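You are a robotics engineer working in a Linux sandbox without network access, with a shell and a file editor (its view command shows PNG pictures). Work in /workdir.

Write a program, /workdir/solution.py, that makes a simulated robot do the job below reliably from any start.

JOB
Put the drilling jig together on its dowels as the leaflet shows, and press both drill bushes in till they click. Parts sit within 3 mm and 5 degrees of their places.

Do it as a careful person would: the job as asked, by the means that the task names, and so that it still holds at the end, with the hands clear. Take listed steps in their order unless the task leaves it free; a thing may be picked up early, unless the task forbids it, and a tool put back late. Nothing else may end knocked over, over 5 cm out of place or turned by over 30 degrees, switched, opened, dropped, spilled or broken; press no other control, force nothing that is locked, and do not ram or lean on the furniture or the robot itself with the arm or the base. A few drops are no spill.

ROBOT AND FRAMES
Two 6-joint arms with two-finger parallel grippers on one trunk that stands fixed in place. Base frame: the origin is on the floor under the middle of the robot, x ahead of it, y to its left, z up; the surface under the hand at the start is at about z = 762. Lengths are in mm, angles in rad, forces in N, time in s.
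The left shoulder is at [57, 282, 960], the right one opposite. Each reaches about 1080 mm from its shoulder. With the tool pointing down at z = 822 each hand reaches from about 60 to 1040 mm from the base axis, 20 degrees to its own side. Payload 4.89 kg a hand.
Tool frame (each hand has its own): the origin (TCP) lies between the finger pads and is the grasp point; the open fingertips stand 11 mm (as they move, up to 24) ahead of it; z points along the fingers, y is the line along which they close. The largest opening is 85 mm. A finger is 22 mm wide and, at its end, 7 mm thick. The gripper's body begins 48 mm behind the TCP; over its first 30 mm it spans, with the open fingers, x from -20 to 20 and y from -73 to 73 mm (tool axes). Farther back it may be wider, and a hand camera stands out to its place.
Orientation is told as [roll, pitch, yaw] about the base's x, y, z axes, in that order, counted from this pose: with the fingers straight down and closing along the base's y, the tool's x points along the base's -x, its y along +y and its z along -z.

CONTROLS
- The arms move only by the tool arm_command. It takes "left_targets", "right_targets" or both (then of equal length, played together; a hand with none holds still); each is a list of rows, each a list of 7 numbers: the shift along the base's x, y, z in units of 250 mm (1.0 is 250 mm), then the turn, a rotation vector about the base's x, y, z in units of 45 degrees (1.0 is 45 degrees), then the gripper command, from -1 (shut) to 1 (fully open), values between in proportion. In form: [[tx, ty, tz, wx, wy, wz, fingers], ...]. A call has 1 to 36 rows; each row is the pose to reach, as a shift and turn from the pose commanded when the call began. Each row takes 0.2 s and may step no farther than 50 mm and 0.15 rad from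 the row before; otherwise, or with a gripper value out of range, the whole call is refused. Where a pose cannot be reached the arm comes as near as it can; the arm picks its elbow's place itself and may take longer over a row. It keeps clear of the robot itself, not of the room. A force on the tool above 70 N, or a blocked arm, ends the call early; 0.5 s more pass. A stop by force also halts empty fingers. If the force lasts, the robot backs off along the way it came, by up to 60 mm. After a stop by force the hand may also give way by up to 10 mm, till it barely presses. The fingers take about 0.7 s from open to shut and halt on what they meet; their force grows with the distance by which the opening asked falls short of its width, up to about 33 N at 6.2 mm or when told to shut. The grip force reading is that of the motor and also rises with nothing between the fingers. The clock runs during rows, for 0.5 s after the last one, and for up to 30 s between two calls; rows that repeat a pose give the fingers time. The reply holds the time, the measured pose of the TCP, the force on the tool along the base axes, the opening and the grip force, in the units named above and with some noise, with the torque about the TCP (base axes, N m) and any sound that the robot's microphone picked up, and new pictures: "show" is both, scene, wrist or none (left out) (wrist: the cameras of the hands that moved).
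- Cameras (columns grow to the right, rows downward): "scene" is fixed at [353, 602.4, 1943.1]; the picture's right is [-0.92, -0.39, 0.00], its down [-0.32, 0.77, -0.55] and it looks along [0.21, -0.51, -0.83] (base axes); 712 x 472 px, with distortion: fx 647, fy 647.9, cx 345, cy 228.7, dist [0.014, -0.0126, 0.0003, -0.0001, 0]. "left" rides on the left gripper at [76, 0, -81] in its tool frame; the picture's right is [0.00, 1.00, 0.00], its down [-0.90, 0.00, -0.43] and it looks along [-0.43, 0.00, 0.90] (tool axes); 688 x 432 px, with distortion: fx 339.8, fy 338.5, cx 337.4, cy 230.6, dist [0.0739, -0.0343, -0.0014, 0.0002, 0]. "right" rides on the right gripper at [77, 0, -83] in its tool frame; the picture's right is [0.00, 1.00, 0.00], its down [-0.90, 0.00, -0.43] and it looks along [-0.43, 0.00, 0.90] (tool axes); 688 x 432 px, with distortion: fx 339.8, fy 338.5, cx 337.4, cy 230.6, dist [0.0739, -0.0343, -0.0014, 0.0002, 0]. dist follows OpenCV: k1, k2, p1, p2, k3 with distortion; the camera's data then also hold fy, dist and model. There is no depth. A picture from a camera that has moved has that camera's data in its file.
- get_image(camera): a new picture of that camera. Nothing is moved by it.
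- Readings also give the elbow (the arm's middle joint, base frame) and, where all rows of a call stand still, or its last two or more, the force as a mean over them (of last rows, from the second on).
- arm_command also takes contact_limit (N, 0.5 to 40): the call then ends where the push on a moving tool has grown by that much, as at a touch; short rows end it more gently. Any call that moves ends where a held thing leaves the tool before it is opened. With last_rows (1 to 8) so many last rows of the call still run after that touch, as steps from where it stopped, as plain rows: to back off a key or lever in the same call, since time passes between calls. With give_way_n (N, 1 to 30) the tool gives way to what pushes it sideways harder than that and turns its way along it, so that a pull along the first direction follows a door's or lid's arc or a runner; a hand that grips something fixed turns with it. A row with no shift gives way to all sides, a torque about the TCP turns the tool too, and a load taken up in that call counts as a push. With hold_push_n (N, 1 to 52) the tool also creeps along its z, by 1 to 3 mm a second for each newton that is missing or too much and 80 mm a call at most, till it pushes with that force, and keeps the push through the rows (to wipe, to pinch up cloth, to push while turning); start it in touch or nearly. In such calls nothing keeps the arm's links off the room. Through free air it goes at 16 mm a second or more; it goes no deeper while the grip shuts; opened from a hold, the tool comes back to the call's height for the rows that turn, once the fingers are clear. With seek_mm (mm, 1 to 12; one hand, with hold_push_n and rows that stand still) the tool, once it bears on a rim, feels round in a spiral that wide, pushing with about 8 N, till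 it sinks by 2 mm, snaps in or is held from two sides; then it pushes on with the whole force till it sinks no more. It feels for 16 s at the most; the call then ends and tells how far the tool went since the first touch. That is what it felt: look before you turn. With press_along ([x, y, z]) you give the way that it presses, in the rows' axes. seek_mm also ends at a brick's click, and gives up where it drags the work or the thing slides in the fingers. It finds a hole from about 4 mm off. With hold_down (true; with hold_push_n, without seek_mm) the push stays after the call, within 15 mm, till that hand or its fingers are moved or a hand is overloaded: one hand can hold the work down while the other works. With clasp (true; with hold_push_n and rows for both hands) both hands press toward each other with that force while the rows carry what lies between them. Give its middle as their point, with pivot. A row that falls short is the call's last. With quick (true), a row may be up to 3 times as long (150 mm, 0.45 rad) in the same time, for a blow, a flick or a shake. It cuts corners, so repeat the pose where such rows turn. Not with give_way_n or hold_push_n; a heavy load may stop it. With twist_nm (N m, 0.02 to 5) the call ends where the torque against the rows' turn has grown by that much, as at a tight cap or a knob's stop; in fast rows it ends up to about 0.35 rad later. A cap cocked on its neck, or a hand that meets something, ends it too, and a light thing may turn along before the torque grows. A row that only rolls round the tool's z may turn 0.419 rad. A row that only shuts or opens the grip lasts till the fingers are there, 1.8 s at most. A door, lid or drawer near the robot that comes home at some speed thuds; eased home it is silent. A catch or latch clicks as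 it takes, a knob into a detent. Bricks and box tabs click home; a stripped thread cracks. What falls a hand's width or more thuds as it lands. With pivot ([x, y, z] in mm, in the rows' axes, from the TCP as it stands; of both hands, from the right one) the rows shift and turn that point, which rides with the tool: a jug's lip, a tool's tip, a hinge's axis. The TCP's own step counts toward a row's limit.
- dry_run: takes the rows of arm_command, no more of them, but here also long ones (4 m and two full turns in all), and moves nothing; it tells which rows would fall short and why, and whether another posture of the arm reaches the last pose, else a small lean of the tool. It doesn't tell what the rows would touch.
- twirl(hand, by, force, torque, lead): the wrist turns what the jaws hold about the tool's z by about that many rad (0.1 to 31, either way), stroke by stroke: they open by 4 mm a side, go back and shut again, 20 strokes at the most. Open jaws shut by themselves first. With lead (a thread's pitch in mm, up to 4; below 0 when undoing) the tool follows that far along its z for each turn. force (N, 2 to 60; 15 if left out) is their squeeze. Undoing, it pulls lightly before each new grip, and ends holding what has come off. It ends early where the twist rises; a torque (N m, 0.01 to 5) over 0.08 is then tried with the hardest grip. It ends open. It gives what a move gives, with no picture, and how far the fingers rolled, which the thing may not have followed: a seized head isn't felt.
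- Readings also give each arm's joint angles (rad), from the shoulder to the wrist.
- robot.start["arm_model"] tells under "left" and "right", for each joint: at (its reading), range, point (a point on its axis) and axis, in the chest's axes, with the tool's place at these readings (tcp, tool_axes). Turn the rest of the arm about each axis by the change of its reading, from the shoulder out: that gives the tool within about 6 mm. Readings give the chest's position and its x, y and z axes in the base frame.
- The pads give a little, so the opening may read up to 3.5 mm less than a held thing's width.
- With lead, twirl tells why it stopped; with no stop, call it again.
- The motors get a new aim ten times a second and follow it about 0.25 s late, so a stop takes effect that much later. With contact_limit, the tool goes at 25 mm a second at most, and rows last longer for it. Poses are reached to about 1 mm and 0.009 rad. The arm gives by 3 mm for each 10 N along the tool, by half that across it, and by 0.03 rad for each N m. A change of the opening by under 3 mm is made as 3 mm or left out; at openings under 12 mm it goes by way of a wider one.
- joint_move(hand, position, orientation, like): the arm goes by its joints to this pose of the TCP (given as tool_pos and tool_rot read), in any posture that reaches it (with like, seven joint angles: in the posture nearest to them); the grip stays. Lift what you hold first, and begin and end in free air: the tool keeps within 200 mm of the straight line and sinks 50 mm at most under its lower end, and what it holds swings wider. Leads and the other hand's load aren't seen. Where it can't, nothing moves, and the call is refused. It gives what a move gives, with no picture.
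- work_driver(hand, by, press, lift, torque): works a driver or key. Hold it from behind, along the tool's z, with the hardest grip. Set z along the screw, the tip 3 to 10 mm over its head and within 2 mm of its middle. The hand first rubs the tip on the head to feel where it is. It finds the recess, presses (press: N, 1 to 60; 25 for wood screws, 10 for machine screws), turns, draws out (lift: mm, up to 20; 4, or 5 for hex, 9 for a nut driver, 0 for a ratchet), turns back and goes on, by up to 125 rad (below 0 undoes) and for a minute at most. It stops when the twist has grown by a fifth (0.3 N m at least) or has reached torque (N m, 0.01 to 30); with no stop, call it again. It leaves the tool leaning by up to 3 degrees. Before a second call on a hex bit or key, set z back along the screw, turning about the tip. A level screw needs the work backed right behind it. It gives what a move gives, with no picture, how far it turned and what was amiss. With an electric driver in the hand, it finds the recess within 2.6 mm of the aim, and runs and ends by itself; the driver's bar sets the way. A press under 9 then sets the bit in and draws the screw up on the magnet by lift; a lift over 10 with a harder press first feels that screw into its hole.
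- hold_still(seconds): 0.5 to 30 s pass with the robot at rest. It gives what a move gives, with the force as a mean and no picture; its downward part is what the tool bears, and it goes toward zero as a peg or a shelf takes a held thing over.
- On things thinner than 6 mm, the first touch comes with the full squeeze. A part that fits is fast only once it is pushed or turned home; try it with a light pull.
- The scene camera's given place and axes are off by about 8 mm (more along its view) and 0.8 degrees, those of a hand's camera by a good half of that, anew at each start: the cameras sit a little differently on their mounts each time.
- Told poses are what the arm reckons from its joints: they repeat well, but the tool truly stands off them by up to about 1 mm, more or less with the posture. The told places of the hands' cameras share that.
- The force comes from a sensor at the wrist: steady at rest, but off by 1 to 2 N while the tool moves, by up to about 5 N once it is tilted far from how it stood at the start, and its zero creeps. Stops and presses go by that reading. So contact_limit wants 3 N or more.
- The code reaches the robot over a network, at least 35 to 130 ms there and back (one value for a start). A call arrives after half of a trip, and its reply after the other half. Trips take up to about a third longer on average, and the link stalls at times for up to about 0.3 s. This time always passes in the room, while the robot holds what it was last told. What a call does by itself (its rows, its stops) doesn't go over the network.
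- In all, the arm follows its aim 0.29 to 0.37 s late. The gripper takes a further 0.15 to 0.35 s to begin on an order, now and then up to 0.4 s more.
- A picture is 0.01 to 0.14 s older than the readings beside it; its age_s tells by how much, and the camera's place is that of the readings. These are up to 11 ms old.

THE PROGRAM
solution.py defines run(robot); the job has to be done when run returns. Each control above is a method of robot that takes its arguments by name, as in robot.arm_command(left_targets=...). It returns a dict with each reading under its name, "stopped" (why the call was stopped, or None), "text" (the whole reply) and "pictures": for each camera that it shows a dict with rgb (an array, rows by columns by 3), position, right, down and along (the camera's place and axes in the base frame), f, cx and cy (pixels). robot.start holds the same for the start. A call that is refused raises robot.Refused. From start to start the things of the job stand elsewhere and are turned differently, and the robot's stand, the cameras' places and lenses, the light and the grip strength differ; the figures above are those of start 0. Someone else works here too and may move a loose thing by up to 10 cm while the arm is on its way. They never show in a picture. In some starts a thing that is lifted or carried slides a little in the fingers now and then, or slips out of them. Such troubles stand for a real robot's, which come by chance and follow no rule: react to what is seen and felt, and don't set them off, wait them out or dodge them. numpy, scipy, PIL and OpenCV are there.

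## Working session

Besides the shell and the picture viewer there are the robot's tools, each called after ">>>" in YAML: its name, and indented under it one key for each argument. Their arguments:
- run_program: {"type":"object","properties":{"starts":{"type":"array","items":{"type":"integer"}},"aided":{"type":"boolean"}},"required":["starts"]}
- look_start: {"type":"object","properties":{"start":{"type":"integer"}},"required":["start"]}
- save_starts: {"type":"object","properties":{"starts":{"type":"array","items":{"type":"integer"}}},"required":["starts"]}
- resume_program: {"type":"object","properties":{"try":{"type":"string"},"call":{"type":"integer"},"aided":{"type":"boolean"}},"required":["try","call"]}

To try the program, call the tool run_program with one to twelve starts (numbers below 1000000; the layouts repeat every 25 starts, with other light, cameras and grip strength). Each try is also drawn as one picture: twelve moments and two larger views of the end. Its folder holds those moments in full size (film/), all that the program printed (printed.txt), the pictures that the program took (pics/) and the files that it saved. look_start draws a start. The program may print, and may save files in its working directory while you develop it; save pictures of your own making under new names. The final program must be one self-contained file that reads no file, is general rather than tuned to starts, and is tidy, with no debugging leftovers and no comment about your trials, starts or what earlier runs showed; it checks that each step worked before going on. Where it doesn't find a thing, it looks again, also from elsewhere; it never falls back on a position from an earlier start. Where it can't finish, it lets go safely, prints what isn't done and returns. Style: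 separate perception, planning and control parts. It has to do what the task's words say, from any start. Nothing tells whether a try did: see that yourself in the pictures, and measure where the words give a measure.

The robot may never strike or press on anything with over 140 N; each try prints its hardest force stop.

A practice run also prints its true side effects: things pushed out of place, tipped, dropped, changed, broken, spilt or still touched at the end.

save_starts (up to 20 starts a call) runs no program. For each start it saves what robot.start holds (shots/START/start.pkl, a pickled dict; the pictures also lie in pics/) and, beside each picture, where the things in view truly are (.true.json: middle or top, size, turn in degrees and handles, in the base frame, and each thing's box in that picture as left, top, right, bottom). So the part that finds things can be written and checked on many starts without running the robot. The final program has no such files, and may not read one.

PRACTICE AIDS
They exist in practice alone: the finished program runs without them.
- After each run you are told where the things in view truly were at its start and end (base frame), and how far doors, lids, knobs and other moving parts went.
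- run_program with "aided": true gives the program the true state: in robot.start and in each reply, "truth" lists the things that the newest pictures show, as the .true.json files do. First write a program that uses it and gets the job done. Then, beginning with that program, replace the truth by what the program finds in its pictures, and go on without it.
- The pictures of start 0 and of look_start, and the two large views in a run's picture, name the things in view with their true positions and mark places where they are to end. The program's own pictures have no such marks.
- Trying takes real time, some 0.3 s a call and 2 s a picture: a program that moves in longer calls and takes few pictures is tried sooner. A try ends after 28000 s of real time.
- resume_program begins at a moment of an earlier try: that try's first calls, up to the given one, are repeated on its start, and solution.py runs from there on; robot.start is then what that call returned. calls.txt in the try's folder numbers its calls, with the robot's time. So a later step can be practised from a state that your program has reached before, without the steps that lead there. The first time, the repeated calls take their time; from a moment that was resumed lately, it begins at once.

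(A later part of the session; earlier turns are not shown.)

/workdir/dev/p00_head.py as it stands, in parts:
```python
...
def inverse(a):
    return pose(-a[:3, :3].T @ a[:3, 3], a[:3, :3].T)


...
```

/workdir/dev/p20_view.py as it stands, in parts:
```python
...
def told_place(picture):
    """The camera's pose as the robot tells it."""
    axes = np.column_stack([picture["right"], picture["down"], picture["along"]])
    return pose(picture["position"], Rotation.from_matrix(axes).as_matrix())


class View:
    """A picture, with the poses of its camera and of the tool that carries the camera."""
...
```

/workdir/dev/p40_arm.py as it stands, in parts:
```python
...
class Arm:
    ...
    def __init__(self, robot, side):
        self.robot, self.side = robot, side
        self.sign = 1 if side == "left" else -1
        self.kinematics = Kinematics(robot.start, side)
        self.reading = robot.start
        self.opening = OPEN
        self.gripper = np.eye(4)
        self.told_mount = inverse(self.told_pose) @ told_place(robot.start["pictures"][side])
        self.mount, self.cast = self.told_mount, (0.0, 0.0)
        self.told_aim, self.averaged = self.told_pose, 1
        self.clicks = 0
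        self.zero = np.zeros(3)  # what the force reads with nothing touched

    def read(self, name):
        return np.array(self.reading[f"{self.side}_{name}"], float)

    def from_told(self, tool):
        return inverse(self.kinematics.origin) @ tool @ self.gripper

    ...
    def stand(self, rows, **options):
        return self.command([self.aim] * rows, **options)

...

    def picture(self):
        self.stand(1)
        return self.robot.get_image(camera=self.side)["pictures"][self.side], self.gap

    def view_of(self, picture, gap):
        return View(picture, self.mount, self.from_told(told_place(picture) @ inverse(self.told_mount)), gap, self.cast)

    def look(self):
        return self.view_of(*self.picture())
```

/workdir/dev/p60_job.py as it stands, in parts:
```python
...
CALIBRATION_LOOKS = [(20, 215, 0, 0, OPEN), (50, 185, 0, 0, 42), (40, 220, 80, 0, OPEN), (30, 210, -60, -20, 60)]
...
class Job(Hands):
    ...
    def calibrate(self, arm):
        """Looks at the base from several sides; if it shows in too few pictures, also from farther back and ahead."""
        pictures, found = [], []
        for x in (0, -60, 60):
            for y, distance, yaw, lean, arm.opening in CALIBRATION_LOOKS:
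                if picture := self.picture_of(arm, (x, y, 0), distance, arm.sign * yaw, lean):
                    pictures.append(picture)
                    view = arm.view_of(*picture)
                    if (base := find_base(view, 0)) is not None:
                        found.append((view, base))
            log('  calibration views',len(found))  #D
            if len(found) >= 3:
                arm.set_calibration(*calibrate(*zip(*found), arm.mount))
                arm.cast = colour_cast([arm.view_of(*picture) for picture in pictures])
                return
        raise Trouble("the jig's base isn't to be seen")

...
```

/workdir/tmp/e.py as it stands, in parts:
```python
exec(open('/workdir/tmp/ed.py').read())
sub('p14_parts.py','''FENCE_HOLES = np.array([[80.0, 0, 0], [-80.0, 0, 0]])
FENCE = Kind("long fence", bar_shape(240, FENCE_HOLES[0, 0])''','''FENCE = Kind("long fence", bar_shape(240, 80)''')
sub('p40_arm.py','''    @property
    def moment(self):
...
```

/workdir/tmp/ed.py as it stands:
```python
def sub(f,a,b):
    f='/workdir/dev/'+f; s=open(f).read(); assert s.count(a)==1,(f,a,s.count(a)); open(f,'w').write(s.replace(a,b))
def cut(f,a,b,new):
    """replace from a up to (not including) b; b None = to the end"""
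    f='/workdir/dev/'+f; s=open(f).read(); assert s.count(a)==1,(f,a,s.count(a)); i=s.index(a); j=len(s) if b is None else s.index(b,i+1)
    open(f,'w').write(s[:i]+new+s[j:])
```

```bash
cd /workdir; cat > tmp/fix1.py <<'EOF'
exec(open('/workdir/tmp/ed.py').read())
cut('p40_arm.py','    def picture(self):','    def look(self):','''    def picture(self):
        """A picture of the hand's camera, with the opening and the told pose that go with it."""
        self.stand(1, show="wrist")
        return self.reading["pictures"][self.side], self.gap, self.told_pose

    def view_of(self, picture, gap, told_pose):
        return View(picture, self.mount, self.from_told(told_pose), gap, self.cast)

''')
sub('p40_arm.py','''        self.told_mount = inverse(self.told_pose) @ told_place(robot.start["pictures"][side])
        self.mount, self.cast = self.told_mount, (0.0, 0.0)
''','''        self.mount = inverse(self.told_pose) @ told_place(robot.start["pictures"][side])
        self.cast = (0.0, 0.0)
''')
sub('p60_job.py','''            for y, distance, yaw, lean, arm.opening in CALIBRATION_LOOKS:
''','''            for y, distance, yaw, lean, opening in CALIBRATION_LOOKS:
                arm.opening = opening
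''')
EOF
python tmp/fix1.py; grep -n told_mount dev/p*.py dev/xlib.py; ./build.sh dev; cat dev/p32_room.py dev/p34_hold.py
```

```text
2364 solution.py


class Terrain:
    """The heights of the things on the bench. Whatever is above them may rise freely."""

    LOW, CELLS, CELL = np.array([-640.0, -760.0]), np.array([880, 1216]), 1.25

    def __init__(self, blocks):
        heights = np.full(self.CELLS, BENCH_LEVEL, np.float32)
        for block in blocks:
            reach = np.abs(block.place[:2, :3]) @ block.half
            first, last = self.cells(block.place[:2, 3] - reach), self.cells(block.place[:2, 3] + reach) + 1
            xs, ys = (self.LOW[i] + np.arange(first[i], last[i]) * self.CELL for i in (0, 1))
            patch = heights[first[0]:last[0], first[1]:last[1]]
            if not block.round and np.abs(block.place[:3, :3].diagonal()).min() > 0.99995:
                np.maximum(patch, block.place[2, 3] + block.half[2], out=patch)
            else:
                sky = np.stack(np.broadcast_arrays(xs[:, None], ys, 1000.0), -1)
                np.maximum(patch, 1000 - block.entry(sky, -Z), out=patch)
        self.maps = {0: np.int16(np.rint(heights * FINE))}

    def cells(self, places):
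        return np.clip((places - self.LOW) / self.CELL + 0.5, 0, self.CELLS - 1).astype(int)

    def height(self, points, margin=0.0):
        """The greatest height within the margin round each point."""
        count = int(round(margin / self.CELL))
        if count not in self.maps:
            form = cv2.MORPH_ELLIPSE if 1 < count < 10 else cv2.MORPH_RECT
            self.maps[count] = cv2.dilate(self.maps[0], cv2.getStructuringElement(form, (2 * count + 1,) * 2))
        cells = self.cells(points[..., :2])
        return self.maps[count][cells[..., 0], cells[..., 1]] / FINE

    def room(self, places, points, margin):
        """For each pose, how high the points that it carries stay above the things."""
        where = carry_all(places, points)
        return (where[..., 2] - self.height(where, margin)).min(1)


@functools.cache
def hand_points(gap):
    """Points all over the fingers' ends, and all over the rest of the hand."""
    fingers = finger_blocks(gap)
    ends = np.vstack([block.skin(4.5) for block in fingers[:2]] + [block.skin(8) for block in fingers[2:4]])
    ends = ends[ends[:, 2] > tip_ahead(gap) - 33]
    corner = (np.abs(ends[:, 0]) > 10) & (ends[:, 2] > tip_ahead(gap) - 1)
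    ends[corner, 0] *= 9.5 / 11
    ends[corner, 2] -= 1.5
    rest = [block.skin(15) for block in fingers[4:]] + [block.skin(20) for block in HAND_BODY]
    return ends, np.vstack(rest)


def hand_fits(terrain, tools, gap, spare=0.0):
    """Where the hand keeps clear of the things, with that much to spare."""
    ends, rest = hand_points(round(gap))
    fits = terrain.room(tools, ends, 1.2 + spare) > 0.8 + spare / 3
    fits[fits] = terrain.room(tools[fits], rest, 6 + spare) > 3 + spare
    return fits


def arm_fits(terrain, kinematics, joints):
    """Where the joints are usable and the arm's links keep clear of the things and of the other arm."""
    fits = kinematics.slack(joints) > 0
    tools, links = kinematics.chain(joints[fits])
    ahead = np.concatenate([links[:, 2:], tools[:, None, :3, 3]], axis=1)
    caps = links[:, 1:] - 25 * unit(ahead - links[:, 1:])  # the wrist's housings stand out behind their joints
    points = np.concatenate([links[:, :-1] * share + links[:, 1:] * (1 - share) for share in (0, 0.33, 0.67)] + [caps], axis=1)
    apart = np.linalg.norm((points - kinematics.parked(other=True)[:3, 3])[..., :2], axis=-1)
    fits[fits] = ((points[..., 2] - terrain.height(points, 60) > 72) & (apart > 260)).all(1)
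    return fits


FLOOR_OF_WAYS = 14.0  # above a part that lies on the board, wherever it may have been moved


def straight_leg(a, b):
    step = offset(a, b)
    count = int(max(np.linalg.norm(step[:3]) / 12, np.linalg.norm(step[3:]) / 0.06)) + 2
    return np.array([blend(a, b, share) for share in np.linspace(0, 1, count)])


def plan_way(terrain, kinematics, start, end, gap, load=None):
    """Legs of tool poses from start to end that keep clear of the things; None if there are none.

    The hand draws back and up as far as needed, swings over by its joints and comes down again.
    load holds points of the carried thing, in the tool's frame.
    """
    load = Z[None] * tip_ahead(gap) if load is None else load

    def free(tools, spare):
        joints = kinematics.joints(tools)
        return (arm_fits(terrain, kinematics, joints).all() and np.abs(np.diff(joints, axis=0)).max() < 0.6
                and hand_fits(terrain, tools, gap, spare).all()
                and terrain.room(tools, load, 2 + spare).min() > spare * (1 + np.ptp(load) / 250)
                and (spare == 0 or carry_all(tools, load)[..., 2].min() > FLOOR_OF_WAYS))

    def exits(tool):
        home = unit((kinematics.shoulder - tool[:3, 3]) * (1, 1, 0))
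        ways = [Z * up + back * length for back in (-X, home) for length, up in
                ((0, 0), (0, 30), (0, 60), (25, 60), (50, 20), (60, 110), (110, 40), (130, 150), (220, 80), (220, 260))]
        legs = [straight_leg(tool, shifted(tool, way)) for way in np.unique(ways, axis=0)]
        return [leg for leg in legs if free(leg[-1:].repeat(2, 0), 12) and free(leg[min(2, len(leg) - 1):].repeat(2, 0), 0)]

    def length(legs):
        return sum(np.linalg.norm(leg[-1, :3, 3] - leg[0, :3, 3]) for leg in legs)

    def swing(a, b):
        first, last = kinematics.joints([a, b])
        count = int(max(np.abs(last - first).max() / 0.08, np.linalg.norm(a[:3, 3] - b[:3, 3]) / 15)) + 2
        return kinematics.chain(np.linspace(first, last, count))[0]

    if kinematics.slack(kinematics.joints([start, end])).min() > 0:
        direct = swing(start, end)
        if free(direct, 12):
            return [direct]
    for out, back in sorted(itertools.product(exits(start), exits(end)), key=length)[:60]:
        over = swing(out[-1], back[-1])
        if free(over, 12):
            return [leg for leg in (out, over, back[::-1]) if leg is over or length([leg]) > 1]
    return None


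def plan_view(terrain, kinematics, mount, target, distance, yaw=0.0, lean=0.0):
    """A tool pose, near to the wished yaw and lean, from which the camera looks at the target; None if there's none."""
    outward = unit((target - kinematics.shoulder) * (1, 1, 0))
    sight = carry(mount, unit(np.array([0, -0.1, 1])) * distance)
    changes = sorted(itertools.product(range(0, 50, 8), (0, 15, -15, 35, -35, 60, -60)), key=lambda c: c[0] + abs(c[1]) / 2)
    axes = [turn(np.cross(outward, Z) * rad(tilt)) @ tool_axes(yaw + rad(twist), lean) for tilt, twist in changes]
    tools = np.array([pose(target - a @ sight, a) for a in axes])
    joints = kinematics.joints(tools)
    fits = arm_fits(terrain, kinematics, joints) & hand_fits(terrain, tools, OPEN, 20) & (kinematics.slack(joints) > 0.1)
    return tools[fits.argmax()] if fits.any() else None


# ======================================================================================
# Planning: how to hold a part, and where to set it down if one grasp won't do
# ======================================================================================

LEEWAY = 9.0      # how much wider than a part the fingers open
STAND_OFF = 50.0  # how far back from a grasp the hand takes its last look
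STOP_COST = 2.0   # of setting a part down and taking it up anew, in the terms of all costs below


@dataclass
class Grasps:
    """Ways to hold a part: the tool's poses in its frame, the gaps of the fingers, and what speaks against each."""

    tools: np.ndarray
    widths: np.ndarray
    costs: np.ndarray


def grasp_cost(kind, tool, width):
    """Grows as the pads' patch of contact gets small or far from the part's middle; infinite if the part is in the way."""
    body, back, tip = kind.shape.blocks[0], inverse(tool), tip_ahead(width)
    half = np.array([3.2, 3.2, body.half[2]]) if kind.round else body.half
    middle = carry(back, body.place[:3, 3])
    patch = np.stack(np.broadcast_arrays(np.arange(-10.5, 11)[:, None], middle[1], tip - 0.5 - np.arange(24)), -1)
    patch = patch[(np.abs(carry(inverse(body.place) @ tool, patch)) < half).all(-1)]
    area = len(patch) * (3 if kind.round else 1)
    skin = carry(back, kind.skin)
    if (area < 100 or (skin[np.abs(skin[:, 0]) < 24, 2] < tip - 52).any()
            or min(block.distance(skin).min() for block in HAND_BODY) < 8):
        return np.inf
    return 70 / min(area, 380) + (np.linalg.norm(patch.mean(0) - middle) / 32) ** 2


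@functools.cache
def grasps_of(kind):
    """The grasps of a kind, less those that its symmetries give."""
    body, found = kind.shape.blocks[0], []
    for axis in (1, 2) if kind.round else np.flatnonzero(body.half < 32):
        closing, width = np.eye(3)[axis], np.ptp(kind.skin[:, axis]).round()
        short, long = sorted({0, 1, 2} - {axis}, key=lambda i: i if kind.round else body.half[i])
        anchors = np.array([0, 0.3, -0.3, 0.6, -0.6]) * max(body.half[long], 12)
        angles = [0] if kind.round and axis == 2 else range(0, 180 if kind.reversible else 360, 15)
        for angle, anchor, depth in itertools.product(angles, anchors, range(-5, 14, 2)):
            approach = turn(closing * rad(angle)) @ np.eye(3)[short]
            middle = body.place[:3, 3] * (1 - closing) + anchor * np.eye(3)[long] + (depth - tip_ahead(width)) * approach
            tool = pose(middle, frame(approach, np.cross(closing, approach)))
            found.append((tool, width, grasp_cost(kind, tool, width)))
    return Grasps(*map(np.array, zip(*(grasp for grasp in found if grasp[2] < 8))))


def backed(tools, distance):
    return tools @ pose(-Z * distance)


def room_costs(terrain, tools, width, opening):
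    """Infinite where the hand can't come in, close and open; above 0 where that is tight."""
    fits = np.ones(len(tools), bool)
    for gap, distance in ((width, 0), (opening, 0), (opening, 20), (opening, STAND_OFF)):
        fits[fits] = hand_fits(terrain, backed(tools[fits], distance), gap)
    costs = np.where(fits, 0.0, np.inf)
    costs[fits] += 0.1 * ~hand_fits(terrain, tools[fits], width, 1.5) + 0.3 * ~hand_fits(terrain, tools[fits], opening, 3)
    return costs


def reach_costs(terrain, kinematics, tools, rise):
    """Infinite where the arm can't get to the pose, back from it and up; above 0 near its limits."""
    joints = kinematics.joints(tools)
    fits, slack = arm_fits(terrain, kinematics, joints), kinematics.slack(joints)
    for away in (backed(tools, STAND_OFF), shifted(tools, Z * rise)):
        slack[fits] = np.minimum(slack[fits], kinematics.slack(kinematics.joints(away[fits])))
    return np.where(fits & (slack > 0.03), 0.04 / np.maximum(slack, 0.03) + 0.02 * joints[:, 5] ** 2, np.inf)


@dataclass
class Holds:
    """For each arm and grasp, the best way to hold a part at one place."""

    costs: np.ndarray   # arms x grasps
    tools: np.ndarray   # the tool's poses
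    places: np.ndarray  # the part's poses, turned by the symmetry that goes with the grasp

    def best(self, further):
        """The indices of arm and grasp for which these costs and further ones are least, and their sum."""
        total = self.costs + further
        return np.unravel_index(total.argmin(), total.shape), total.min()


def holds_at(terrain, reaches, kind, grasps, place, easy_lean=rad(60), rise=40.0, skew=0.0):
    """How the arms can hold a part at a place. With a skew, the fingers come in tipped and turn the part as they close."""
    places = place @ kind.symmetries
    tips = np.array([pose(Z * tip_ahead(width)) for width in grasps.widths])
    tools = places[:, None] @ (grasps.tools @ tips @ pose(rotation=turn(X * skew)) @ np.linalg.inv(tips))
    lean = np.arccos(np.clip(-tools[..., 2, 2], -1, 1))
    tip = np.arcsin(np.clip(np.abs(tools[..., 2, 1]), 0, 1))
    by_girth = kind.round & (np.abs(grasps.tools[:, 2, 1]) < 0.5)
    usable = (lean < rad(66)) & (tip < np.where(by_girth, rad(12), rad(40)))
    costs = np.full((len(reaches), *lean.shape), np.inf)
    for k, kinematics in enumerate(reaches):
        costs[k, usable] = reach_costs(terrain, kinematics, tools[usable], rise)
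    for width in np.unique(grasps.widths):
        some = np.isfinite(costs).any(0) & (grasps.widths == width)
        costs[:, some] += room_costs(terrain, tools[some], width, opening_for(width, skew))
    costs += (lean / easy_lean) ** 2 + tip**2 + 10 * abs(skew)
    best = costs.argmin(1)
    return Holds(costs.min(1), tools[best, np.arange(len(tips))], places[best])


def opening_for(width, skew=0.0):
    return min(width + LEEWAY + 30 * abs(skew), OPEN)


def resting_stops(terrain, base, kind):
    """Poses on free spots of the board and the bench in which a part can be set down, each with its cost."""
    spots = np.array(list(itertools.product(range(-240, 160, 20), range(-280, 300, 20), [0.0])))
    spots[:, 2] = terrain.height(spots)
    room = sum(terrain.height(spots, margin) < spots[:, 2] + 1 for margin in (25, 40, 55, 70, 90, 115))
    room = room + 0.5 * (terrain.height(spots, 150) < 0) - np.abs(np.abs(spots[:, 1]) - 140) / 1000
    inside = ON_BOARD[0].moved(base).distance(spots * (0.9, 1, 0) + (BOARD_LEVEL - 6) * Z) < -5.9
    stops = []
    for level, side in itertools.product((BOARD_LEVEL, BENCH_LEVEL), (1, -1)):
        some = (np.abs(spots[:, 2] - level) < 1) & (spots[:, 1] * side >= 0) & (inside | (level == BENCH_LEVEL))
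        spot = spots[np.argmax(np.where(some, room, -1))]
        for rest in kind.rests[:3]:
            heights = kind.skin @ rest[2]
            crowded = terrain.height(spot, np.ptp(heights)) > 0
            cost = STOP_COST + 0.2 * (level == BENCH_LEVEL) + np.ptp(heights) / 120 * (1 + crowded)
            standing = kind.round and abs(rest[2, 2]) > 0.99
            for yaw in [0] if standing else range(0, 180 if kind.reversible else 360, 30):
                place = pose(spot - Z * heights.min(), turn(Z * rad(yaw)) @ rest)
                under = carry(place, kind.skin)
                if terrain.height(under).min() > spot[2] - 1 and terrain.height(under, 15).max() < spot[2] + 1:
                    stops.append((place, cost))
    return stops


@dataclass
class Move:
    """One hand's hold on a part, to take it up or to put it down."""

    hand: int
    tool: np.ndarray
    place: np.ndarray
    width: float
    cost: float
    skew: float = 0.0
    home: bool = False  # whether the place is the part's place in the jig


class Route:
    """Plans a loose part's way into the jig, with stops on the bench where it has to change hands or grasps."""

    def __init__(self, bench, reaches, part, step):
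        self.reaches, self.part, self.base, self.goal = reaches, part, bench.base, bench.goal(step)
        self.terrain, self.grasps = bench.terrain(part), grasps_of(part.kind)
        self.failed = [tool for _, tool, _ in bench.failed]
        self.direct = self.at_goal(reaches, self.grasps).costs

    def holds(self, reaches, grasps, place, **options):
        return holds_at(self.terrain, reaches, self.part.kind, grasps, place, **options)

    def at_goal(self, reaches, grasps, short=0.0):
        return self.holds(reaches, grasps, shifted(self.goal, Z * short), easy_lean=rad(24), rise=self.part.kind.depth + 25)

    def stops(self):
        """The possible stops, each with the cost of the way on from it, and the costs of going on by each grasp."""
        stops = resting_stops(self.terrain, self.base, self.part.kind)
        holds = [self.holds(self.reaches, self.grasps, place).costs for place, _ in stops]
        onward, rest = self.direct, []
        for _ in range(3):
            rest = [cost + (hold + self.grasps.costs + onward).min() for (_, cost), hold in zip(stops, holds)]
            onward = np.min([self.direct] + [hold + cost for hold, cost in zip(holds, rest)], axis=0)
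        return [(place, cost) for (place, _), cost in zip(stops, rest) if cost < np.inf], onward

    def taking(self, by_stops):
        """The best move to take the part up; its cost is that of the whole way."""
        moves = []
        for skew in (0, 0.2, -0.2, 0.4, -0.4) if by_stops and not self.part.kind.round else (0,):
            holds = self.holds(self.reaches, self.grasps, self.part.place, skew=skew)
            for tool in self.failed:
                holds.costs += 1.5 * (np.abs(holds.tools - tool)[..., :3, :] < (0.2, 0.2, 0.2, 12)).all((-1, -2))
            best, cost = holds.best(self.grasps.costs + (self.stops[1] if by_stops else self.direct))
            moves.append(Move(best[0], holds.tools[best], holds.places[best], self.grasps.widths[best[1]], cost, skew))
        return min(moves, key=lambda move: move.cost)

    def putting(self, hand, held, width, bias):
        """The moves by which a hand that holds the part as given can put it down, the best first.

        The bias is added to the cost of going straight to the jig.
        """
        reach, grasp = self.reaches[hand:hand + 1], Grasps(inverse(held)[None], np.array([width]), np.zeros(1))

        def move(holds, cost, home=False):
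            return Move(hand, holds.tools[0, 0], holds.places[0, 0], width, holds.costs[0, 0] + cost, home=home)

        home = min((move(self.at_goal(reach, grasp, short), short / 10 + bias, home=True) for short in (0, 2, 4)),
                   key=lambda move: move.cost)
        first = home.cost < STOP_COST + self.direct.min()
        if first:
            yield home
        others = [move(self.holds(reach, grasp, place), cost) for place, cost in self.stops[0]] + [home] * (not first)
        yield from sorted((move for move in others if move.cost < np.inf), key=lambda move: move.cost)


def plan_step(bench, reaches, parts, step):
    """The route and the first move of whichever of the parts is best put in at a step."""
    def best(some, by_stops):
        routes = (Route(bench, reaches, part, step) for part in some)
        return min(((route, route.taking(by_stops)) for route in routes), key=lambda plan: plan[1].cost)

    direct = best(parts, by_stops=False)
    if direct[1].cost < 2 * STOP_COST + 0.5:
        return direct
    return min(direct, best(parts[:2], by_stops=True), key=lambda plan: plan[1].cost)


def plan_press(terrain, kinematics, point, near, way=np.zeros(3)):
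    """A tool pose, as upright as can be and near to the given one, in which the shut fingertips touch a point.

    The hand has room to go the given way from there. None if there's no such pose.
    """
    tips = hand_points(0)[0]
    outward = unit((point - kinematics.shoulder) * (1, 1, 0))
    tools = []
    for tilt, yaw in itertools.product((0, 6, 12, 18, 25, 32), range(0, 360, 15)):
        axes = turn(np.cross(outward, Z) * rad(tilt)) @ tool_axes(rad(yaw))
        heights = tips @ axes[2]
        tools.append(pose(point - axes @ tips[heights < heights.min() + 0.6].mean(0), axes))
    tools = np.array(tools)
    turns = np.linalg.norm(turn_of(tools[:, :3, :3] @ near[:3, :3].T), axis=1)
    costs = (np.arccos(np.clip(-tools[:, 2, 2], -1, 1)) / 0.3) ** 2 + 0.3 * turns
    for there in (tools, shifted(tools, way)):
        costs += np.where(hand_fits(terrain, shifted(there, 3 * Z), SHUT), reach_costs(terrain, kinematics, there, 30) / 2, np.inf)
    return tools[costs.argmin()] if costs.min() < np.inf else None


def plan_drag(bench, reaches, part):
    """The hand, its pose on a part's top and the shift that draw the part into the open; None if there are none."""
    terrain, skin, middle = bench.terrain(part), part.kind.skin, part.place[:3, 3]
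    sunk = min(terrain.room(part.place[None], skin, 0)[0], 0) - 1
    top = middle + Z * (100 - min(block.entry(middle + 100 * Z, -Z) for block in part.kind.shape.at(part.place)))

    def cost(way):
        places = np.array([shifted(part.place, way * share) for share in np.linspace(0.2, 1, 5)])
        if terrain.room(places, skin, 0).min() < sunk:
            return np.inf
        clear = sum(terrain.room(places[-1:], skin, margin)[0] > sunk for margin in (4, 8, 12, 17, 23, 30, 40))
        return np.linalg.norm(way) / 40 - clear + (terrain.height(middle) - terrain.height(middle + way)) / 6

    ways = [length * turn(Z * rad(angle))[0] for angle in range(0, 360, 30) for length in (20, 35, 50)]
    hands = sorted(range(len(reaches)), key=lambda hand: np.linalg.norm(reaches[hand].shoulder - middle))
    for way, hand in itertools.product(sorted((way for way in ways if cost(way) < np.inf), key=cost)[:8], hands):
        tool = plan_press(terrain, reaches[hand], top, reaches[hand].parked(), way)
        if tool is not None:
            return hand, tool, way
    return None
```

>>> run_program:
  starts: [28,78,81,87,88,91,95,99]
  aided: true

```text
start 28: the program ran to its end; ended at 965 s after 492 calls; force stops 0; side effects: none; picture: runs/023_start28/film.png
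truly, at the start (base frame, mm): backing pad middle [1012.0, -411.0, 780.0], turned -118.0 degrees; backing pad middle [819.0, -314.0, 784.0], turned 95.0 degrees; long dowel middle [760.0, 160.0, 804.0], turned -90.0 degrees; long dowel middle [760.0, 118.0, 804.0], turned -90.0 degrees; long dowel middle [760.0, 76.0, 804.0], turned -90.0 degrees; long dowel middle [815.0, 160.0, 804.0], turned -90.0 degrees; long dowel middle [815.0, 118.0, 804.0], turned -90.0 degrees; long dowel middle [815.0, 76.0, 804.0], turned -90.0 degrees; long fence middle [940.0, -306.0, 789.0], turned 96.0 degrees; short guide middle [957.0, 55.0, 789.0], turned -107.0 degrees; end stop middle [687.0, -35.0, 786.0], turned 131.0 degrees; bush bridge middle [713.0, -249.0, 780.0], turned 5.0 degrees; drill bush middle [653.0, -327.0, 772.0], turned -51.0 degrees; drill bush middle [774.0, -341.0, 784.0], turned 95.0 degrees; jig base middle [815.0, -120.0, 786.0], turned -90.0 degrees
truly, at the end (base frame, mm): backing pad middle [829.0, -48.0, 800.0], turned -88.0 degrees; backing pad middle [835.0, -203.0, 800.0], turned -88.0 degrees; long dowel middle [860.0, 7.0, 812.0], turned -88.0 degrees; long dowel middle [862.0, -47.0, 812.0], turned -146.0 degrees; long dowel middle [868.0, -207.0, 812.0], turned -147.0 degrees; long dowel middle [799.0, -110.0, 812.0], turned -31.0 degrees; long dowel middle [797.0, -50.0, 812.0], turned -31.0 degrees; long dowel middle [795.0, 4.0, 812.0], turned -88.0 degrees; long fence middle [865.0, -126.0, 813.0], turned -88.0 degrees; short guide middle [798.0, -80.0, 813.0], turned -87.0 degrees; end stop middle [827.0, 6.0, 813.0], turned -177.0 degrees; bush bridge middle [829.0, -49.0, 834.0], turned -87.0 degrees; drill bush middle [830.0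, -65.0, 840.0], turned -150.0 degrees; drill bush middle [829.0, -33.0, 840.0], turned 125.0 degrees
truly, parts that move: extraction switch turns from 0 (shut) to 90 (open) degrees: 0 at the start, 0 to 0 on the way, 0 at the end
Step 2: the backing pad doesn't sit in the fingers as it should.
Step 12: the fingers didn't close on the bush bridge as they should.
Step 12: the bush bridge doesn't sit in the fingers as it should.
The jig is put together.

start 78: the program ran to its end; ended at 1097 s after 522 calls; force stops 0; side effects: none; picture: runs/023_start78/film.png
truly, at the start (base frame, mm): backing pad middle [1012.0, -411.0, 780.0], turned -118.0 degrees; backing pad middle [819.0, -314.0, 784.0], turned 95.0 degrees; long dowel middle [760.0, 160.0, 804.0], turned -90.0 degrees; long dowel middle [760.0, 118.0, 804.0], turned -90.0 degrees; long dowel middle [760.0, 76.0, 804.0], turned -90.0 degrees; long dowel middle [815.0, 160.0, 804.0], turned -90.0 degrees; long dowel middle [815.0, 118.0, 804.0], turned -90.0 degrees; long dowel middle [815.0, 76.0, 804.0], turned -90.0 degrees; long fence middle [940.0, -306.0, 789.0], turned 96.0 degrees; short guide middle [957.0, 55.0, 789.0], turned -107.0 degrees; end stop middle [687.0, -35.0, 786.0], turned 131.0 degrees; bush bridge middle [713.0, -249.0, 780.0], turned 5.0 degrees; drill bush middle [653.0, -327.0, 772.0], turned -51.0 degrees; drill bush middle [774.0, -341.0, 784.0], turned 95.0 degrees; jig base middle [815.0, -120.0, 786.0], turned -90.0 degrees
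truly, at the end (base frame, mm): backing pad middle [818.0, -49.0, 800.0], turned -89.0 degrees; backing pad middle [820.0, -204.0, 800.0], turned -89.0 degrees; long dowel middle [851.0, 6.0, 812.0], turned -105.0 degrees; long dowel middle [851.0, -48.0, 812.0], turned -146.0 degrees; long dowel middle [853.0, -208.0, 812.0], turned -146.0 degrees; long dowel middle [787.0, -110.0, 812.0], turned -55.0 degrees; long dowel middle [786.0, -50.0, 812.0], turned -32.0 degrees; long dowel middle [786.0, 5.0, 812.0], turned -89.0 degrees; long fence middle [852.0, -128.0, 813.0], turned -89.0 degrees; short guide middle [786.0, -80.0, 813.0], turned -88.0 degrees; end stop middle [818.0, 5.0, 813.0], turned -179.0 degrees; bush bridge middle [819.0, -49.0, 834.0], turned -89.0 degrees; drill bush middle [819.0, -65.0, 840.0], turned 171.0 degrees; drill bush middle [818.0, -33.0, 840.0], turned 110.0 degrees
truly, parts that move: extraction switch turns from 0 (shut) to 90 (open) degrees: 0 at the start, 0 to 0 on the way, 0 at the end
Step 2: the backing pad doesn't sit in the fingers as it should.
Step 12: the fingers didn't close on the bush bridge as they should.
Step 12: the bush bridge slipped out of the fingers.
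Step 14: the drill bush isn't where it was.
The jig is put together.

start 81: the program ran to its end; ended at 762 s after 402 calls; force stops 0; side effects: none; picture: runs/023_start81/film.png
truly, at the start (base frame, mm): backing pad middle [710.0, -315.0, 784.0], turned -90.0 degrees; backing pad middle [863.0, -210.0, 784.0], turned 172.0 degrees; long dowel middle [660.0, 210.0, 804.0], turned -90.0 degrees; long dowel middle [660.0, 168.0, 804.0], turned -90.0 degrees; long dowel middle [660.0, 126.0, 804.0], turned -90.0 degrees; long dowel middle [715.0, 210.0, 804.0], turned -90.0 degrees; long dowel middle [715.0, 168.0, 804.0], turned -90.0 degrees; long dowel middle [715.0, 126.0, 804.0], turned -90.0 degrees; long fence middle [864.0, -23.0, 789.0], turned -91.0 degrees; short guide middle [835.0, 163.0, 789.0], turned 149.0 degrees; end stop middle [585.0, -215.0, 785.0], turned 119.0 degrees; bush bridge middle [903.0, -379.0, 780.0], turned 160.0 degrees; drill bush middle [788.0, -371.0, 784.0], turned 106.0 degrees; drill bush middle [827.0, -315.0, 784.0], turned -71.0 degrees; jig base middle [715.0, -70.0, 786.0], turned -90.0 degrees; drill bit middle [850.0, 381.0, 826.0], turned -90.0 degrees
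truly, at the end (base frame, mm): backing pad middle [715.0, -155.0, 800.0], turned -90.0 degrees; backing pad middle [715.0, -1.0, 800.0], turned -90.0 degrees; long dowel middle [683.0, 54.0, 812.0], turned -133.0 degrees; long dowel middle [683.0, -1.0, 812.0], turned -33.0 degrees; long dowel middle [748.0, -160.0, 812.0], turned -152.0 degrees; long dowel middle [683.0, -61.0, 812.0], turned -123.0 degrees; long dowel middle [748.0, 53.0, 812.0], turned -47.0 degrees; long dowel middle [748.0, 0.0, 812.0], turned -30.0 degrees; long fence middle [748.0, -80.0, 813.0], turned -90.0 degrees; short guide middle [683.0, -31.0, 813.0], turned 91.0 degrees; end stop middle [716.0, 54.0, 813.0], turned 180.0 degrees; bush bridge middle [716.0, 0.0, 834.0], turned 90.0 degrees; drill bush middle [716.0, 16.0, 840.0], turned 137.0 degrees; drill bush middle [716.0, -16.0, 840.0], turned -11.0 degrees
truly, parts that move: extraction switch turns from 0 (shut) to 90 (open) degrees: 0 at the start, 0 to 0 on the way, 0 at the end; drill power switch turns from 0 (shut) to 90 (open) degrees: 0 at the start, 0 to 0 on the way, 0 at the end
Step 1: the backing pad isn't where it was.
Step 12: the bush bridge doesn't sit in the fingers as it should.
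The jig is put together.

start 87: the program ran to its end; ended at 912 s after 482 calls; force stops 0; side effects: none; picture: runs/023_start87/film.png
truly, at the start (base frame, mm): backing pad middle [759.0, -273.0, 784.0], turned -178.0 degrees; backing pad middle [639.0, -121.0, 779.0], turned 88.0 degrees; long dowel middle [710.0, 210.0, 804.0], turned -90.0 degrees; long dowel middle [710.0, 168.0, 804.0], turned -90.0 degrees; long dowel middle [710.0, 126.0, 804.0], turned -90.0 degrees; long dowel middle [765.0, 210.0, 804.0], turned -90.0 degrees; long dowel middle [765.0, 168.0, 804.0], turned -90.0 degrees; long dowel middle [765.0, 126.0, 804.0], turned -90.0 degrees; long fence middle [915.0, -50.0, 789.0], turned -90.0 degrees; short guide middle [931.0, 202.0, 789.0], turned 15.0 degrees; end stop middle [848.0, -68.0, 789.0], turned -90.0 degrees; bush bridge middle [946.0, -357.0, 780.0], turned 83.0 degrees; drill bush middle [681.0, -37.0, 784.0], turned -155.0 degrees; drill bush middle [729.0, -331.0, 784.0], turned -135.0 degrees; jig base middle [765.0, -70.0, 786.0], turned -90.0 degrees; drilling jig board middle [800.0, -70.0, 778.0], turned -90.0 degrees
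truly, at the end (base frame, mm): backing pad middle [765.0, -156.0, 800.0], turned -90.0 degrees; backing pad middle [766.0, -1.0, 800.0], turned 90.0 degrees; long dowel middle [734.0, 53.0, 812.0], turned -105.0 degrees; long dowel middle [733.0, -1.0, 812.0], turned -34.0 degrees; long dowel middle [798.0, -161.0, 812.0], turned -146.0 degrees; long dowel middle [798.0, 54.0, 812.0], turned -104.0 degrees; long dowel middle [798.0, -1.0, 812.0], turned -30.0 degrees; long dowel middle [733.0, -60.0, 812.0], turned -105.0 degrees; long fence middle [799.0, -80.0, 813.0], turned -90.0 degrees; short guide middle [734.0, -30.0, 813.0], turned -90.0 degrees; end stop middle [766.0, 54.0, 813.0], turned -179.0 degrees; bush bridge middle [766.0, -1.0, 834.0], turned 90.0 degrees; drill bush middle [766.0, 15.0, 840.0], turned -156.0 degrees; drill bush middle [766.0, -17.0, 840.0], turned -75.0 degrees
truly, parts that move: extraction switch turns from 0 (shut) to 90 (open) degrees: 0 at the start, 0 to 0 on the way, 0 at the end; drill power switch turns from 0 (shut) to 90 (open) degrees: 0 at the start, 0 to 0 on the way, 0 at the end
Step 1: the backing pad slipped out of the fingers.
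Step 9: the long fence isn't where it was.
Step 11: the end stop isn't home.
The jig is put together.

start 88: the program ran to its end; ended at 784 s after 414 calls; force stops 0; side effects: none; picture: runs/023_start88/film.png
truly, at the start (base frame, mm): backing pad middle [737.0, -257.0, 781.0], turned -166.0 degrees; backing pad middle [949.0, -392.0, 781.0], turned 145.0 degrees; long dowel middle [810.0, 210.0, 804.0], turned -90.0 degrees; long dowel middle [810.0, 168.0, 804.0], turned -90.0 degrees; long dowel middle [810.0, 126.0, 804.0], turned -90.0 degrees; long dowel middle [865.0, 210.0, 804.0], turned -90.0 degrees; long dowel middle [865.0, 168.0, 804.0], turned -90.0 degrees; long dowel middle [865.0, 126.0, 804.0], turned -90.0 degrees; long fence middle [1015.0, -50.0, 789.0], turned -90.0 degrees; short guide middle [986.0, 197.0, 789.0], turned 17.0 degrees; end stop middle [736.0, -105.0, 786.0], turned 47.0 degrees; bush bridge middle [1060.0, -351.0, 778.0], turned 111.0 degrees; drill bush middle [848.0, -253.0, 784.0], turned -88.0 degrees; drill bush middle [940.0, -296.0, 784.0], turned 166.0 degrees; drill bit middle [1000.0, 381.0, 826.0], turned -90.0 degrees; drill bit middle [1000.0, 433.0, 826.0], turned -90.0 degrees
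truly, at the end (base frame, mm): backing pad middle [866.0, -156.0, 800.0], turned -90.0 degrees; backing pad middle [865.0, 0.0, 800.0], turned 90.0 degrees; long dowel middle [898.0, 0.0, 812.0], turned -90.0 degrees; long dowel middle [898.0, 54.0, 812.0], turned -90.0 degrees; long dowel middle [898.0, -160.0, 812.0], turned -121.0 degrees; long dowel middle [833.0, -60.0, 812.0], turned -90.0 degrees; long dowel middle [833.0, 0.0, 812.0], turned -33.0 degrees; long dowel middle [833.0, 54.0, 812.0], turned -105.0 degrees; long fence middle [898.0, -80.0, 813.0], turned -90.0 degrees; short guide middle [833.0, -30.0, 813.0], turned -90.0 degrees; end stop middle [866.0, 53.0, 813.0], turned 0.0 degrees; bush bridge middle [865.0, 0.0, 834.0], turned 90.0 degrees; drill bush middle [865.0, 16.0, 840.0], turned -74.0 degrees; drill bush middle [865.0, -16.0, 840.0], turned -134.0 degrees
truly, parts that move: extraction switch turns from 0 (shut) to 90 (open) degrees: 0 at the start, 0 to 0 on the way, 0 at the end
The jig is put together.

start 91: the program ran to its end; ended at 769 s after 402 calls; force stops 0; side effects: none; picture: runs/023_start91/film.png
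truly, at the start (base frame, mm): backing pad middle [701.0, -313.0, 784.0], turned -63.0 degrees; backing pad middle [778.0, -315.0, 784.0], turned -90.0 degrees; long dowel middle [660.0, 210.0, 804.0], turned -90.0 degrees; long dowel middle [660.0, 168.0, 804.0], turned -90.0 degrees; long dowel middle [660.0, 126.0, 804.0], turned -90.0 degrees; long dowel middle [715.0, 210.0, 804.0], turned -90.0 degrees; long dowel middle [715.0, 168.0, 804.0], turned -90.0 degrees; long dowel middle [715.0, 126.0, 804.0], turned -90.0 degrees; long fence middle [865.0, -50.0, 789.0], turned -90.0 degrees; short guide middle [791.0, 199.0, 789.0], turned -127.0 degrees; end stop middle [611.0, -109.0, 789.0], turned -106.0 degrees; bush bridge middle [868.0, -351.0, 780.0], turned 26.0 degrees; drill bush middle [685.0, -423.0, 772.0], turned -55.0 degrees; drill bush middle [799.0, -156.0, 784.0], turned -151.0 degrees; jig base middle [715.0, -70.0, 786.0], turned -90.0 degrees; drilling jig board middle [750.0, -70.0, 778.0], turned -90.0 degrees
truly, at the end (base frame, mm): backing pad middle [715.0, 0.0, 800.0], turned -90.0 degrees; backing pad middle [715.0, -155.0, 800.0], turned -90.0 degrees; long dowel middle [683.0, 54.0, 812.0], turned -105.0 degrees; long dowel middle [682.0, 0.0, 812.0], turned -30.0 degrees; long dowel middle [748.0, -160.0, 812.0], turned -148.0 degrees; long dowel middle [683.0, -60.0, 812.0], turned -123.0 degrees; long dowel middle [748.0, 54.0, 812.0], turned -45.0 degrees; long dowel middle [748.0, 0.0, 812.0], turned -30.0 degrees; long fence middle [748.0, -80.0, 813.0], turned -90.0 degrees; short guide middle [683.0, -30.0, 813.0], turned 91.0 degrees; end stop middle [716.0, 54.0, 813.0], turned 0.0 degrees; bush bridge middle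 [715.0, -1.0, 834.0], turned 90.0 degrees; drill bush middle [715.0, -17.0, 840.0], turned 101.0 degrees; drill bush middle [715.0, 15.0, 840.0], turned -136.0 degrees
truly, parts that move: extraction switch turns from 0 (shut) to 90 (open) degrees: 0 at the start, 0 to 0 on the way, 0 at the end
Step 2: the backing pad slipped out of the fingers.
The jig is put together.

start 95: the program ran to its end; ended at 766 s after 406 calls; force stops 0; side effects: none; picture: runs/023_start95/film.png
truly, at the start (base frame, mm): backing pad middle [608.0, -205.0, 784.0], turned -139.0 degrees; backing pad middle [771.0, -328.0, 784.0], turned -85.0 degrees; long dowel middle [660.0, 160.0, 804.0], turned -90.0 degrees; long dowel middle [660.0, 118.0, 804.0], turned -90.0 degrees; long dowel middle [660.0, 76.0, 804.0], turned -90.0 degrees; long dowel middle [715.0, 160.0, 804.0], turned -90.0 degrees; long dowel middle [715.0, 118.0, 804.0], turned -90.0 degrees; long dowel middle [715.0, 76.0, 804.0], turned -90.0 degrees; long fence middle [848.0, -152.0, 789.0], turned 82.0 degrees; short guide middle [864.0, 166.0, 789.0], turned -14.0 degrees; end stop middle [603.0, 55.0, 789.0], turned -71.0 degrees; bush bridge middle [875.0, -440.0, 778.0], turned -47.0 degrees; drill bush middle [730.0, -406.0, 784.0], turned 162.0 degrees; drill bush middle [726.0, -300.0, 784.0], turned 103.0 degrees; jig base middle [715.0, -120.0, 786.0], turned -90.0 degrees; drilling jig board middle [750.0, -120.0, 778.0], turned -90.0 degrees
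truly, at the end (base frame, mm): backing pad middle [715.0, -50.0, 800.0], turned -90.0 degrees; backing pad middle [715.0, -205.0, 800.0], turned -90.0 degrees; long dowel middle [748.0, 4.0, 812.0], turned -90.0 degrees; long dowel middle [748.0, -50.0, 812.0], turned -146.0 degrees; long dowel middle [748.0, -210.0, 812.0], turned -146.0 degrees; long dowel middle [683.0, 4.0, 812.0], turned -105.0 degrees; long dowel middle [683.0, -50.0, 812.0], turned -30.0 degrees; long dowel middle [683.0, -110.0, 812.0], turned -133.0 degrees; long fence middle [748.0, -129.0, 813.0], turned 90.0 degrees; short guide middle [683.0, -81.0, 813.0], turned -89.0 degrees; end stop middle [716.0, 4.0, 813.0], turned 1.0 degrees; bush bridge middle [716.0, -50.0, 834.0], turned -90.0 degrees; drill bush middle [716.0, -34.0, 840.0], turned -167.0 degrees; drill bush middle [716.0, -66.0, 840.0], turned 134.0 degrees
truly, parts that move: extraction switch turns from 0 (shut) to 90 (open) degrees: 0 at the start, 0 to 0 on the way, 0 at the end; drill power switch turns from 0 (shut) to 90 (open) degrees: 0 at the start, 0 to 0 on the way, 0 at the end
The jig is put together.

start 99: the program ran to its end; ended at 678 s after 379 calls; force stops 0; side effects: none; picture: runs/023_start99/film.png
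truly, at the start (base frame, mm): backing pad middle [770.0, -221.0, 784.0], turned 93.0 degrees; backing pad middle [828.0, -265.0, 784.0], turned -90.0 degrees; long dowel middle [710.0, 260.0, 804.0], turned -90.0 degrees; long dowel middle [710.0, 218.0, 804.0], turned -90.0 degrees; long dowel middle [710.0, 176.0, 804.0], turned -90.0 degrees; long dowel middle [765.0, 260.0, 804.0], turned -90.0 degrees; long dowel middle [765.0, 218.0, 804.0], turned -90.0 degrees; long dowel middle [765.0, 176.0, 804.0], turned -90.0 degrees; long fence middle [915.0, 0.0, 789.0], turned -90.0 degrees; short guide middle [658.0, -40.0, 789.0], turned 84.0 degrees; end stop middle [906.0, 211.0, 789.0], turned 126.0 degrees; bush bridge middle [908.0, -245.0, 780.0], turned 0.0 degrees; drill bush middle [921.0, -319.0, 784.0], turned -177.0 degrees; drill bush middle [940.0, -168.0, 784.0], turned 4.0 degrees; jig base middle [765.0, -20.0, 786.0], turned -90.0 degrees; drilling jig board middle [800.0, -20.0, 778.0], turned -90.0 degrees
truly, at the end (base frame, mm): backing pad middle [765.0, -105.0, 800.0], turned 90.0 degrees; backing pad middle [765.0, 50.0, 800.0], turned -90.0 degrees; long dowel middle [732.0, 104.0, 812.0], turned -104.0 degrees; long dowel middle [733.0, 50.0, 812.0], turned -30.0 degrees; long dowel middle [798.0, -110.0, 812.0], turned -149.0 degrees; long dowel middle [733.0, -10.0, 812.0], turned -146.0 degrees; long dowel middle [798.0, 104.0, 812.0], turned -57.0 degrees; long dowel middle [798.0, 50.0, 812.0], turned -31.0 degrees; long fence middle [798.0, -30.0, 813.0], turned -90.0 degrees; short guide middle [733.0, 20.0, 813.0], turned 90.0 degrees; end stop middle [765.0, 104.0, 813.0], turned 180.0 degrees; bush bridge middle [765.0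, 50.0, 834.0], turned -90.0 degrees; drill bush middle [765.0, 66.0, 840.0], turned -147.0 degrees; drill bush middle [765.0, 34.0, 840.0], turned 59.0 degrees
truly, parts that move: extraction switch turns from 0 (shut) to 90 (open) degrees: 0 at the start, 0 to 0 on the way, 0 at the end; drill power switch turns from 0 (shut) to 90 (open) degrees: 0 at the start, 0 to 0 on the way, 0 at the end
The jig is put together.
```

```bash
cd /workdir; python tmp/brief.py 023; for s in 28 78 81 87 88 91 95 99; do echo $s $(grep -c peck runs/023_start$s/log.txt); done; grep -n -B3 -A12 "doesn't sit" runs/023_start28/log.txt | cut -c1-200 | head -60
```

```text
28 (L3) |1 <the backing pad doesn't sit in the fingers as it should> + stop S-2 |4 m-0 |7 m9 p55:-0 |11 <the fingers didn't close on the bush bridge as they should> + <the bush bridge doesn't sit in the fingers as it should> + stop |12 m-2 p55:0 |13 stop + m2 p55:0 END 965.4 MEM 430
78 (L3) |1 <the backing pad doesn't sit in the fingers as it should> + stop |3 S1 |4 S10 m9 p55:0 |6 S0 |7 m0 |11 <the fingers didn't close on the bush bridge as they should> + <the bush bridge slipped out of the fingers> + |12 p55:-0 |13 stop + <the drill bush isn't where it was> + stop + stop + m-1 END 1097. MEM 429
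81 (L6) |0 <the backing pad isn't where it was> + |11 <the bush bridge doesn't sit in the fingers as it should> + stop |12 p55:-0 |13 m1 p55:-0 END 761.7 MEM 387
87 (L12) |0 <the backing pad slipped out of the fingers> + |4 m9 p55:0 |5 m-0 |7 m9 p55:0 |8 <the long fence isn't where it was> + |10 drag + slid[0.0,0.0,2.9,-0.4] m28 p55:28 <the end stop isn't home> + |12 m0 |13 p55:-0 END 912.0 MEM 370
88 (L13) |0 m-0 |3 S10 m0 |4 m0 |5 m8 p55:0 |7 m9 p55:0 |12 p55:1 |13 m0 END 784.0 MEM 360
91 (L16) |1 <the backing pad slipped out of the fingers> + |7 m-0 |11 slid[-0.0,0.0,3.1,0.2] |12 p55:0 |13 stop + m0 END 769.2 MEM 385
95 (L20) |3 S1 |4 m10 p55:0 |7 m-0 |12 m1 p55:0 |13 m2 p55:0 END 766.1 MEM 392
99 (L24) |7 m-0 |12 p55:-0 |13 m0 p55:0 END 677.9 MEM 373
28 4
78 7
81 4
87 5
88 4
91 4
95 4
99 4
28-  take backing pad right lean 14 skew -0.2 w 60 cost 4.3 sup 0.43 merit 0.37 [ 0.6 -0.2  0.2  0.2  0.1 -0.0] at [ 198.0 -291.0  -17.0] TRUE[-0.8 -0.3 -0.6] T19
29-   gap 62.0 F [-0.5 -0.6  0.4] off [ 0.2  0.0  0.2 -0.2  0.0  0.0]
30-   held sup 0.25 n 188 [-0.0 -0.0  0.3 -0.1] TRUE[ 0.6 -0.7  0.4] T9  home True lean 30
31:TROUBLE the backing pad doesn't sit in the fingers as it should
32-STEP 1 try 1 t 204 call 84
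33-   held sup 0.30 n 188 [-0.1 -0.1 -0.9 -0.5] TRUE[-0.2 -0.6 -0.8] T9  home False lean 30
34-   set at [  39.6 -219.2   -8.8] [-0.0 -0.0  1.0] [ 0.4 -1.2 -0.4] TRUE[ 0.1 -1.0 -1.2] T9
35-   jig sup 0.91 n 255 [-0.1  0.0 -0.1  0.0 -0.0  0.0]
36-  stock long fence 0.91 0.9 [ 126.0 -186.0   -9.0]
37-  stock drill bush 0.76 0.78 [ -40.0 -221.0  -14.0]
38-  spot backing pad 0.86 [  43.0 -217.0  -15.0] [-0.0  0.0  1.0]
39-  take backing pad right lean 0 skew 0 w 60 cost 0.5 sup 0.84 merit 0.87 [-0.2 -0.0  0.1  0.0  0.0  0.2] at [  43.0 -217.0  -15.0] TRUE[0.1 0.2 0.8] T0
40-   gap 60.1 F [-0.2  0.1  0.5] off [-0.2  0.2 -0.3  0.1  0.1  0.1]
41-   held sup 0.80 n 152 [-0.7 -0.1  0.5 -0.3] TRUE[-0.6 -0.6  1.6] T0  home True lean 0
42-   jig sup 0.90 n 309 [-0.5  0.1  0.1  0.0 -0.0  0.0]
43-   aligned [-0.0  0.0 12.0  0.0 -0.1  0.2]
--
182-  take bush bridge right lean 23 skew 0.2 w 58 cost 2.9 sup 0.93 merit 0.86 [-0.4 -0.4 -0.2  0.6  0.1  0.1] at [ -69.0 -128.0  -13.0] TRUE[ 0.1 -1.4 -0.3] T12
183-   gap 59.2 F [-0.5 -1.2 -1.3] off [-0.0  0.2 -0.1  0.2  0.1 -0.1]
184-   held sup 0.32 n 326 [-0.0 -0.1  0.3 -0.0] TRUE[-0.9 -0.7  0.1] T12  home True lean 0
185:TROUBLE the bush bridge doesn't sit in the fingers as it should
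186-STEP 11 try 2 t 749 call 373
187-   held sup 0.33 n 326 [ 0.0 -0.1  0.0 -0.3] TRUE[ 0.7 -1.4  0.6] T11  home False lean 0
188-   set at [-239.8 -280.5  -24.2] [ 0.0 -0.0 -1.0] [-0.5 -0.0 -2.4] TRUE[ 0.6 -1.4  0.0] T11
189-   jig sup 0.99 n 11 [ 0.0  0.2  0.0 -0.0  0.0  0.0]
190-  stock drill bush 0.5 0.51 [-161.0 -208.0  -26.0]
191-  spot bush bridge 0.87 [-240.0 -281.0  -30.0] [-0.0  0.0  1.0]
192-  take bush bridge right lean 0 skew 0 w 58 cost 0.5 sup 0.89 merit 0.90 [-0.1 -0.0  0.1  0.1 -0.1 -0.1] at [-240.0 -281.0  -30.0] TRUE[ 1.1 -1.4  0.3] T0
193-   gap 58.1 F [-0.6  0.5 -0.7] off [ 0.3  0.2 -0.1  0.0 -0.0  0.0]
194-   held sup 0.71 n 308 [-0.1 -0.0  0.0  0.1] TRUE[-0.7 -0.0  0.1] T1  home True lean 0
195-   jig sup 0.74 n 731 [-0.4  0.1  0.3  0.0 -0.0  0.0]
196-   aligned [ 0.6  0.0 18.6  0.1  0.1 -0.0]
197-   peck 0 0 0 [ 0.2 -0.4  9.2] [ 0.2 -0.4  0.1]
```

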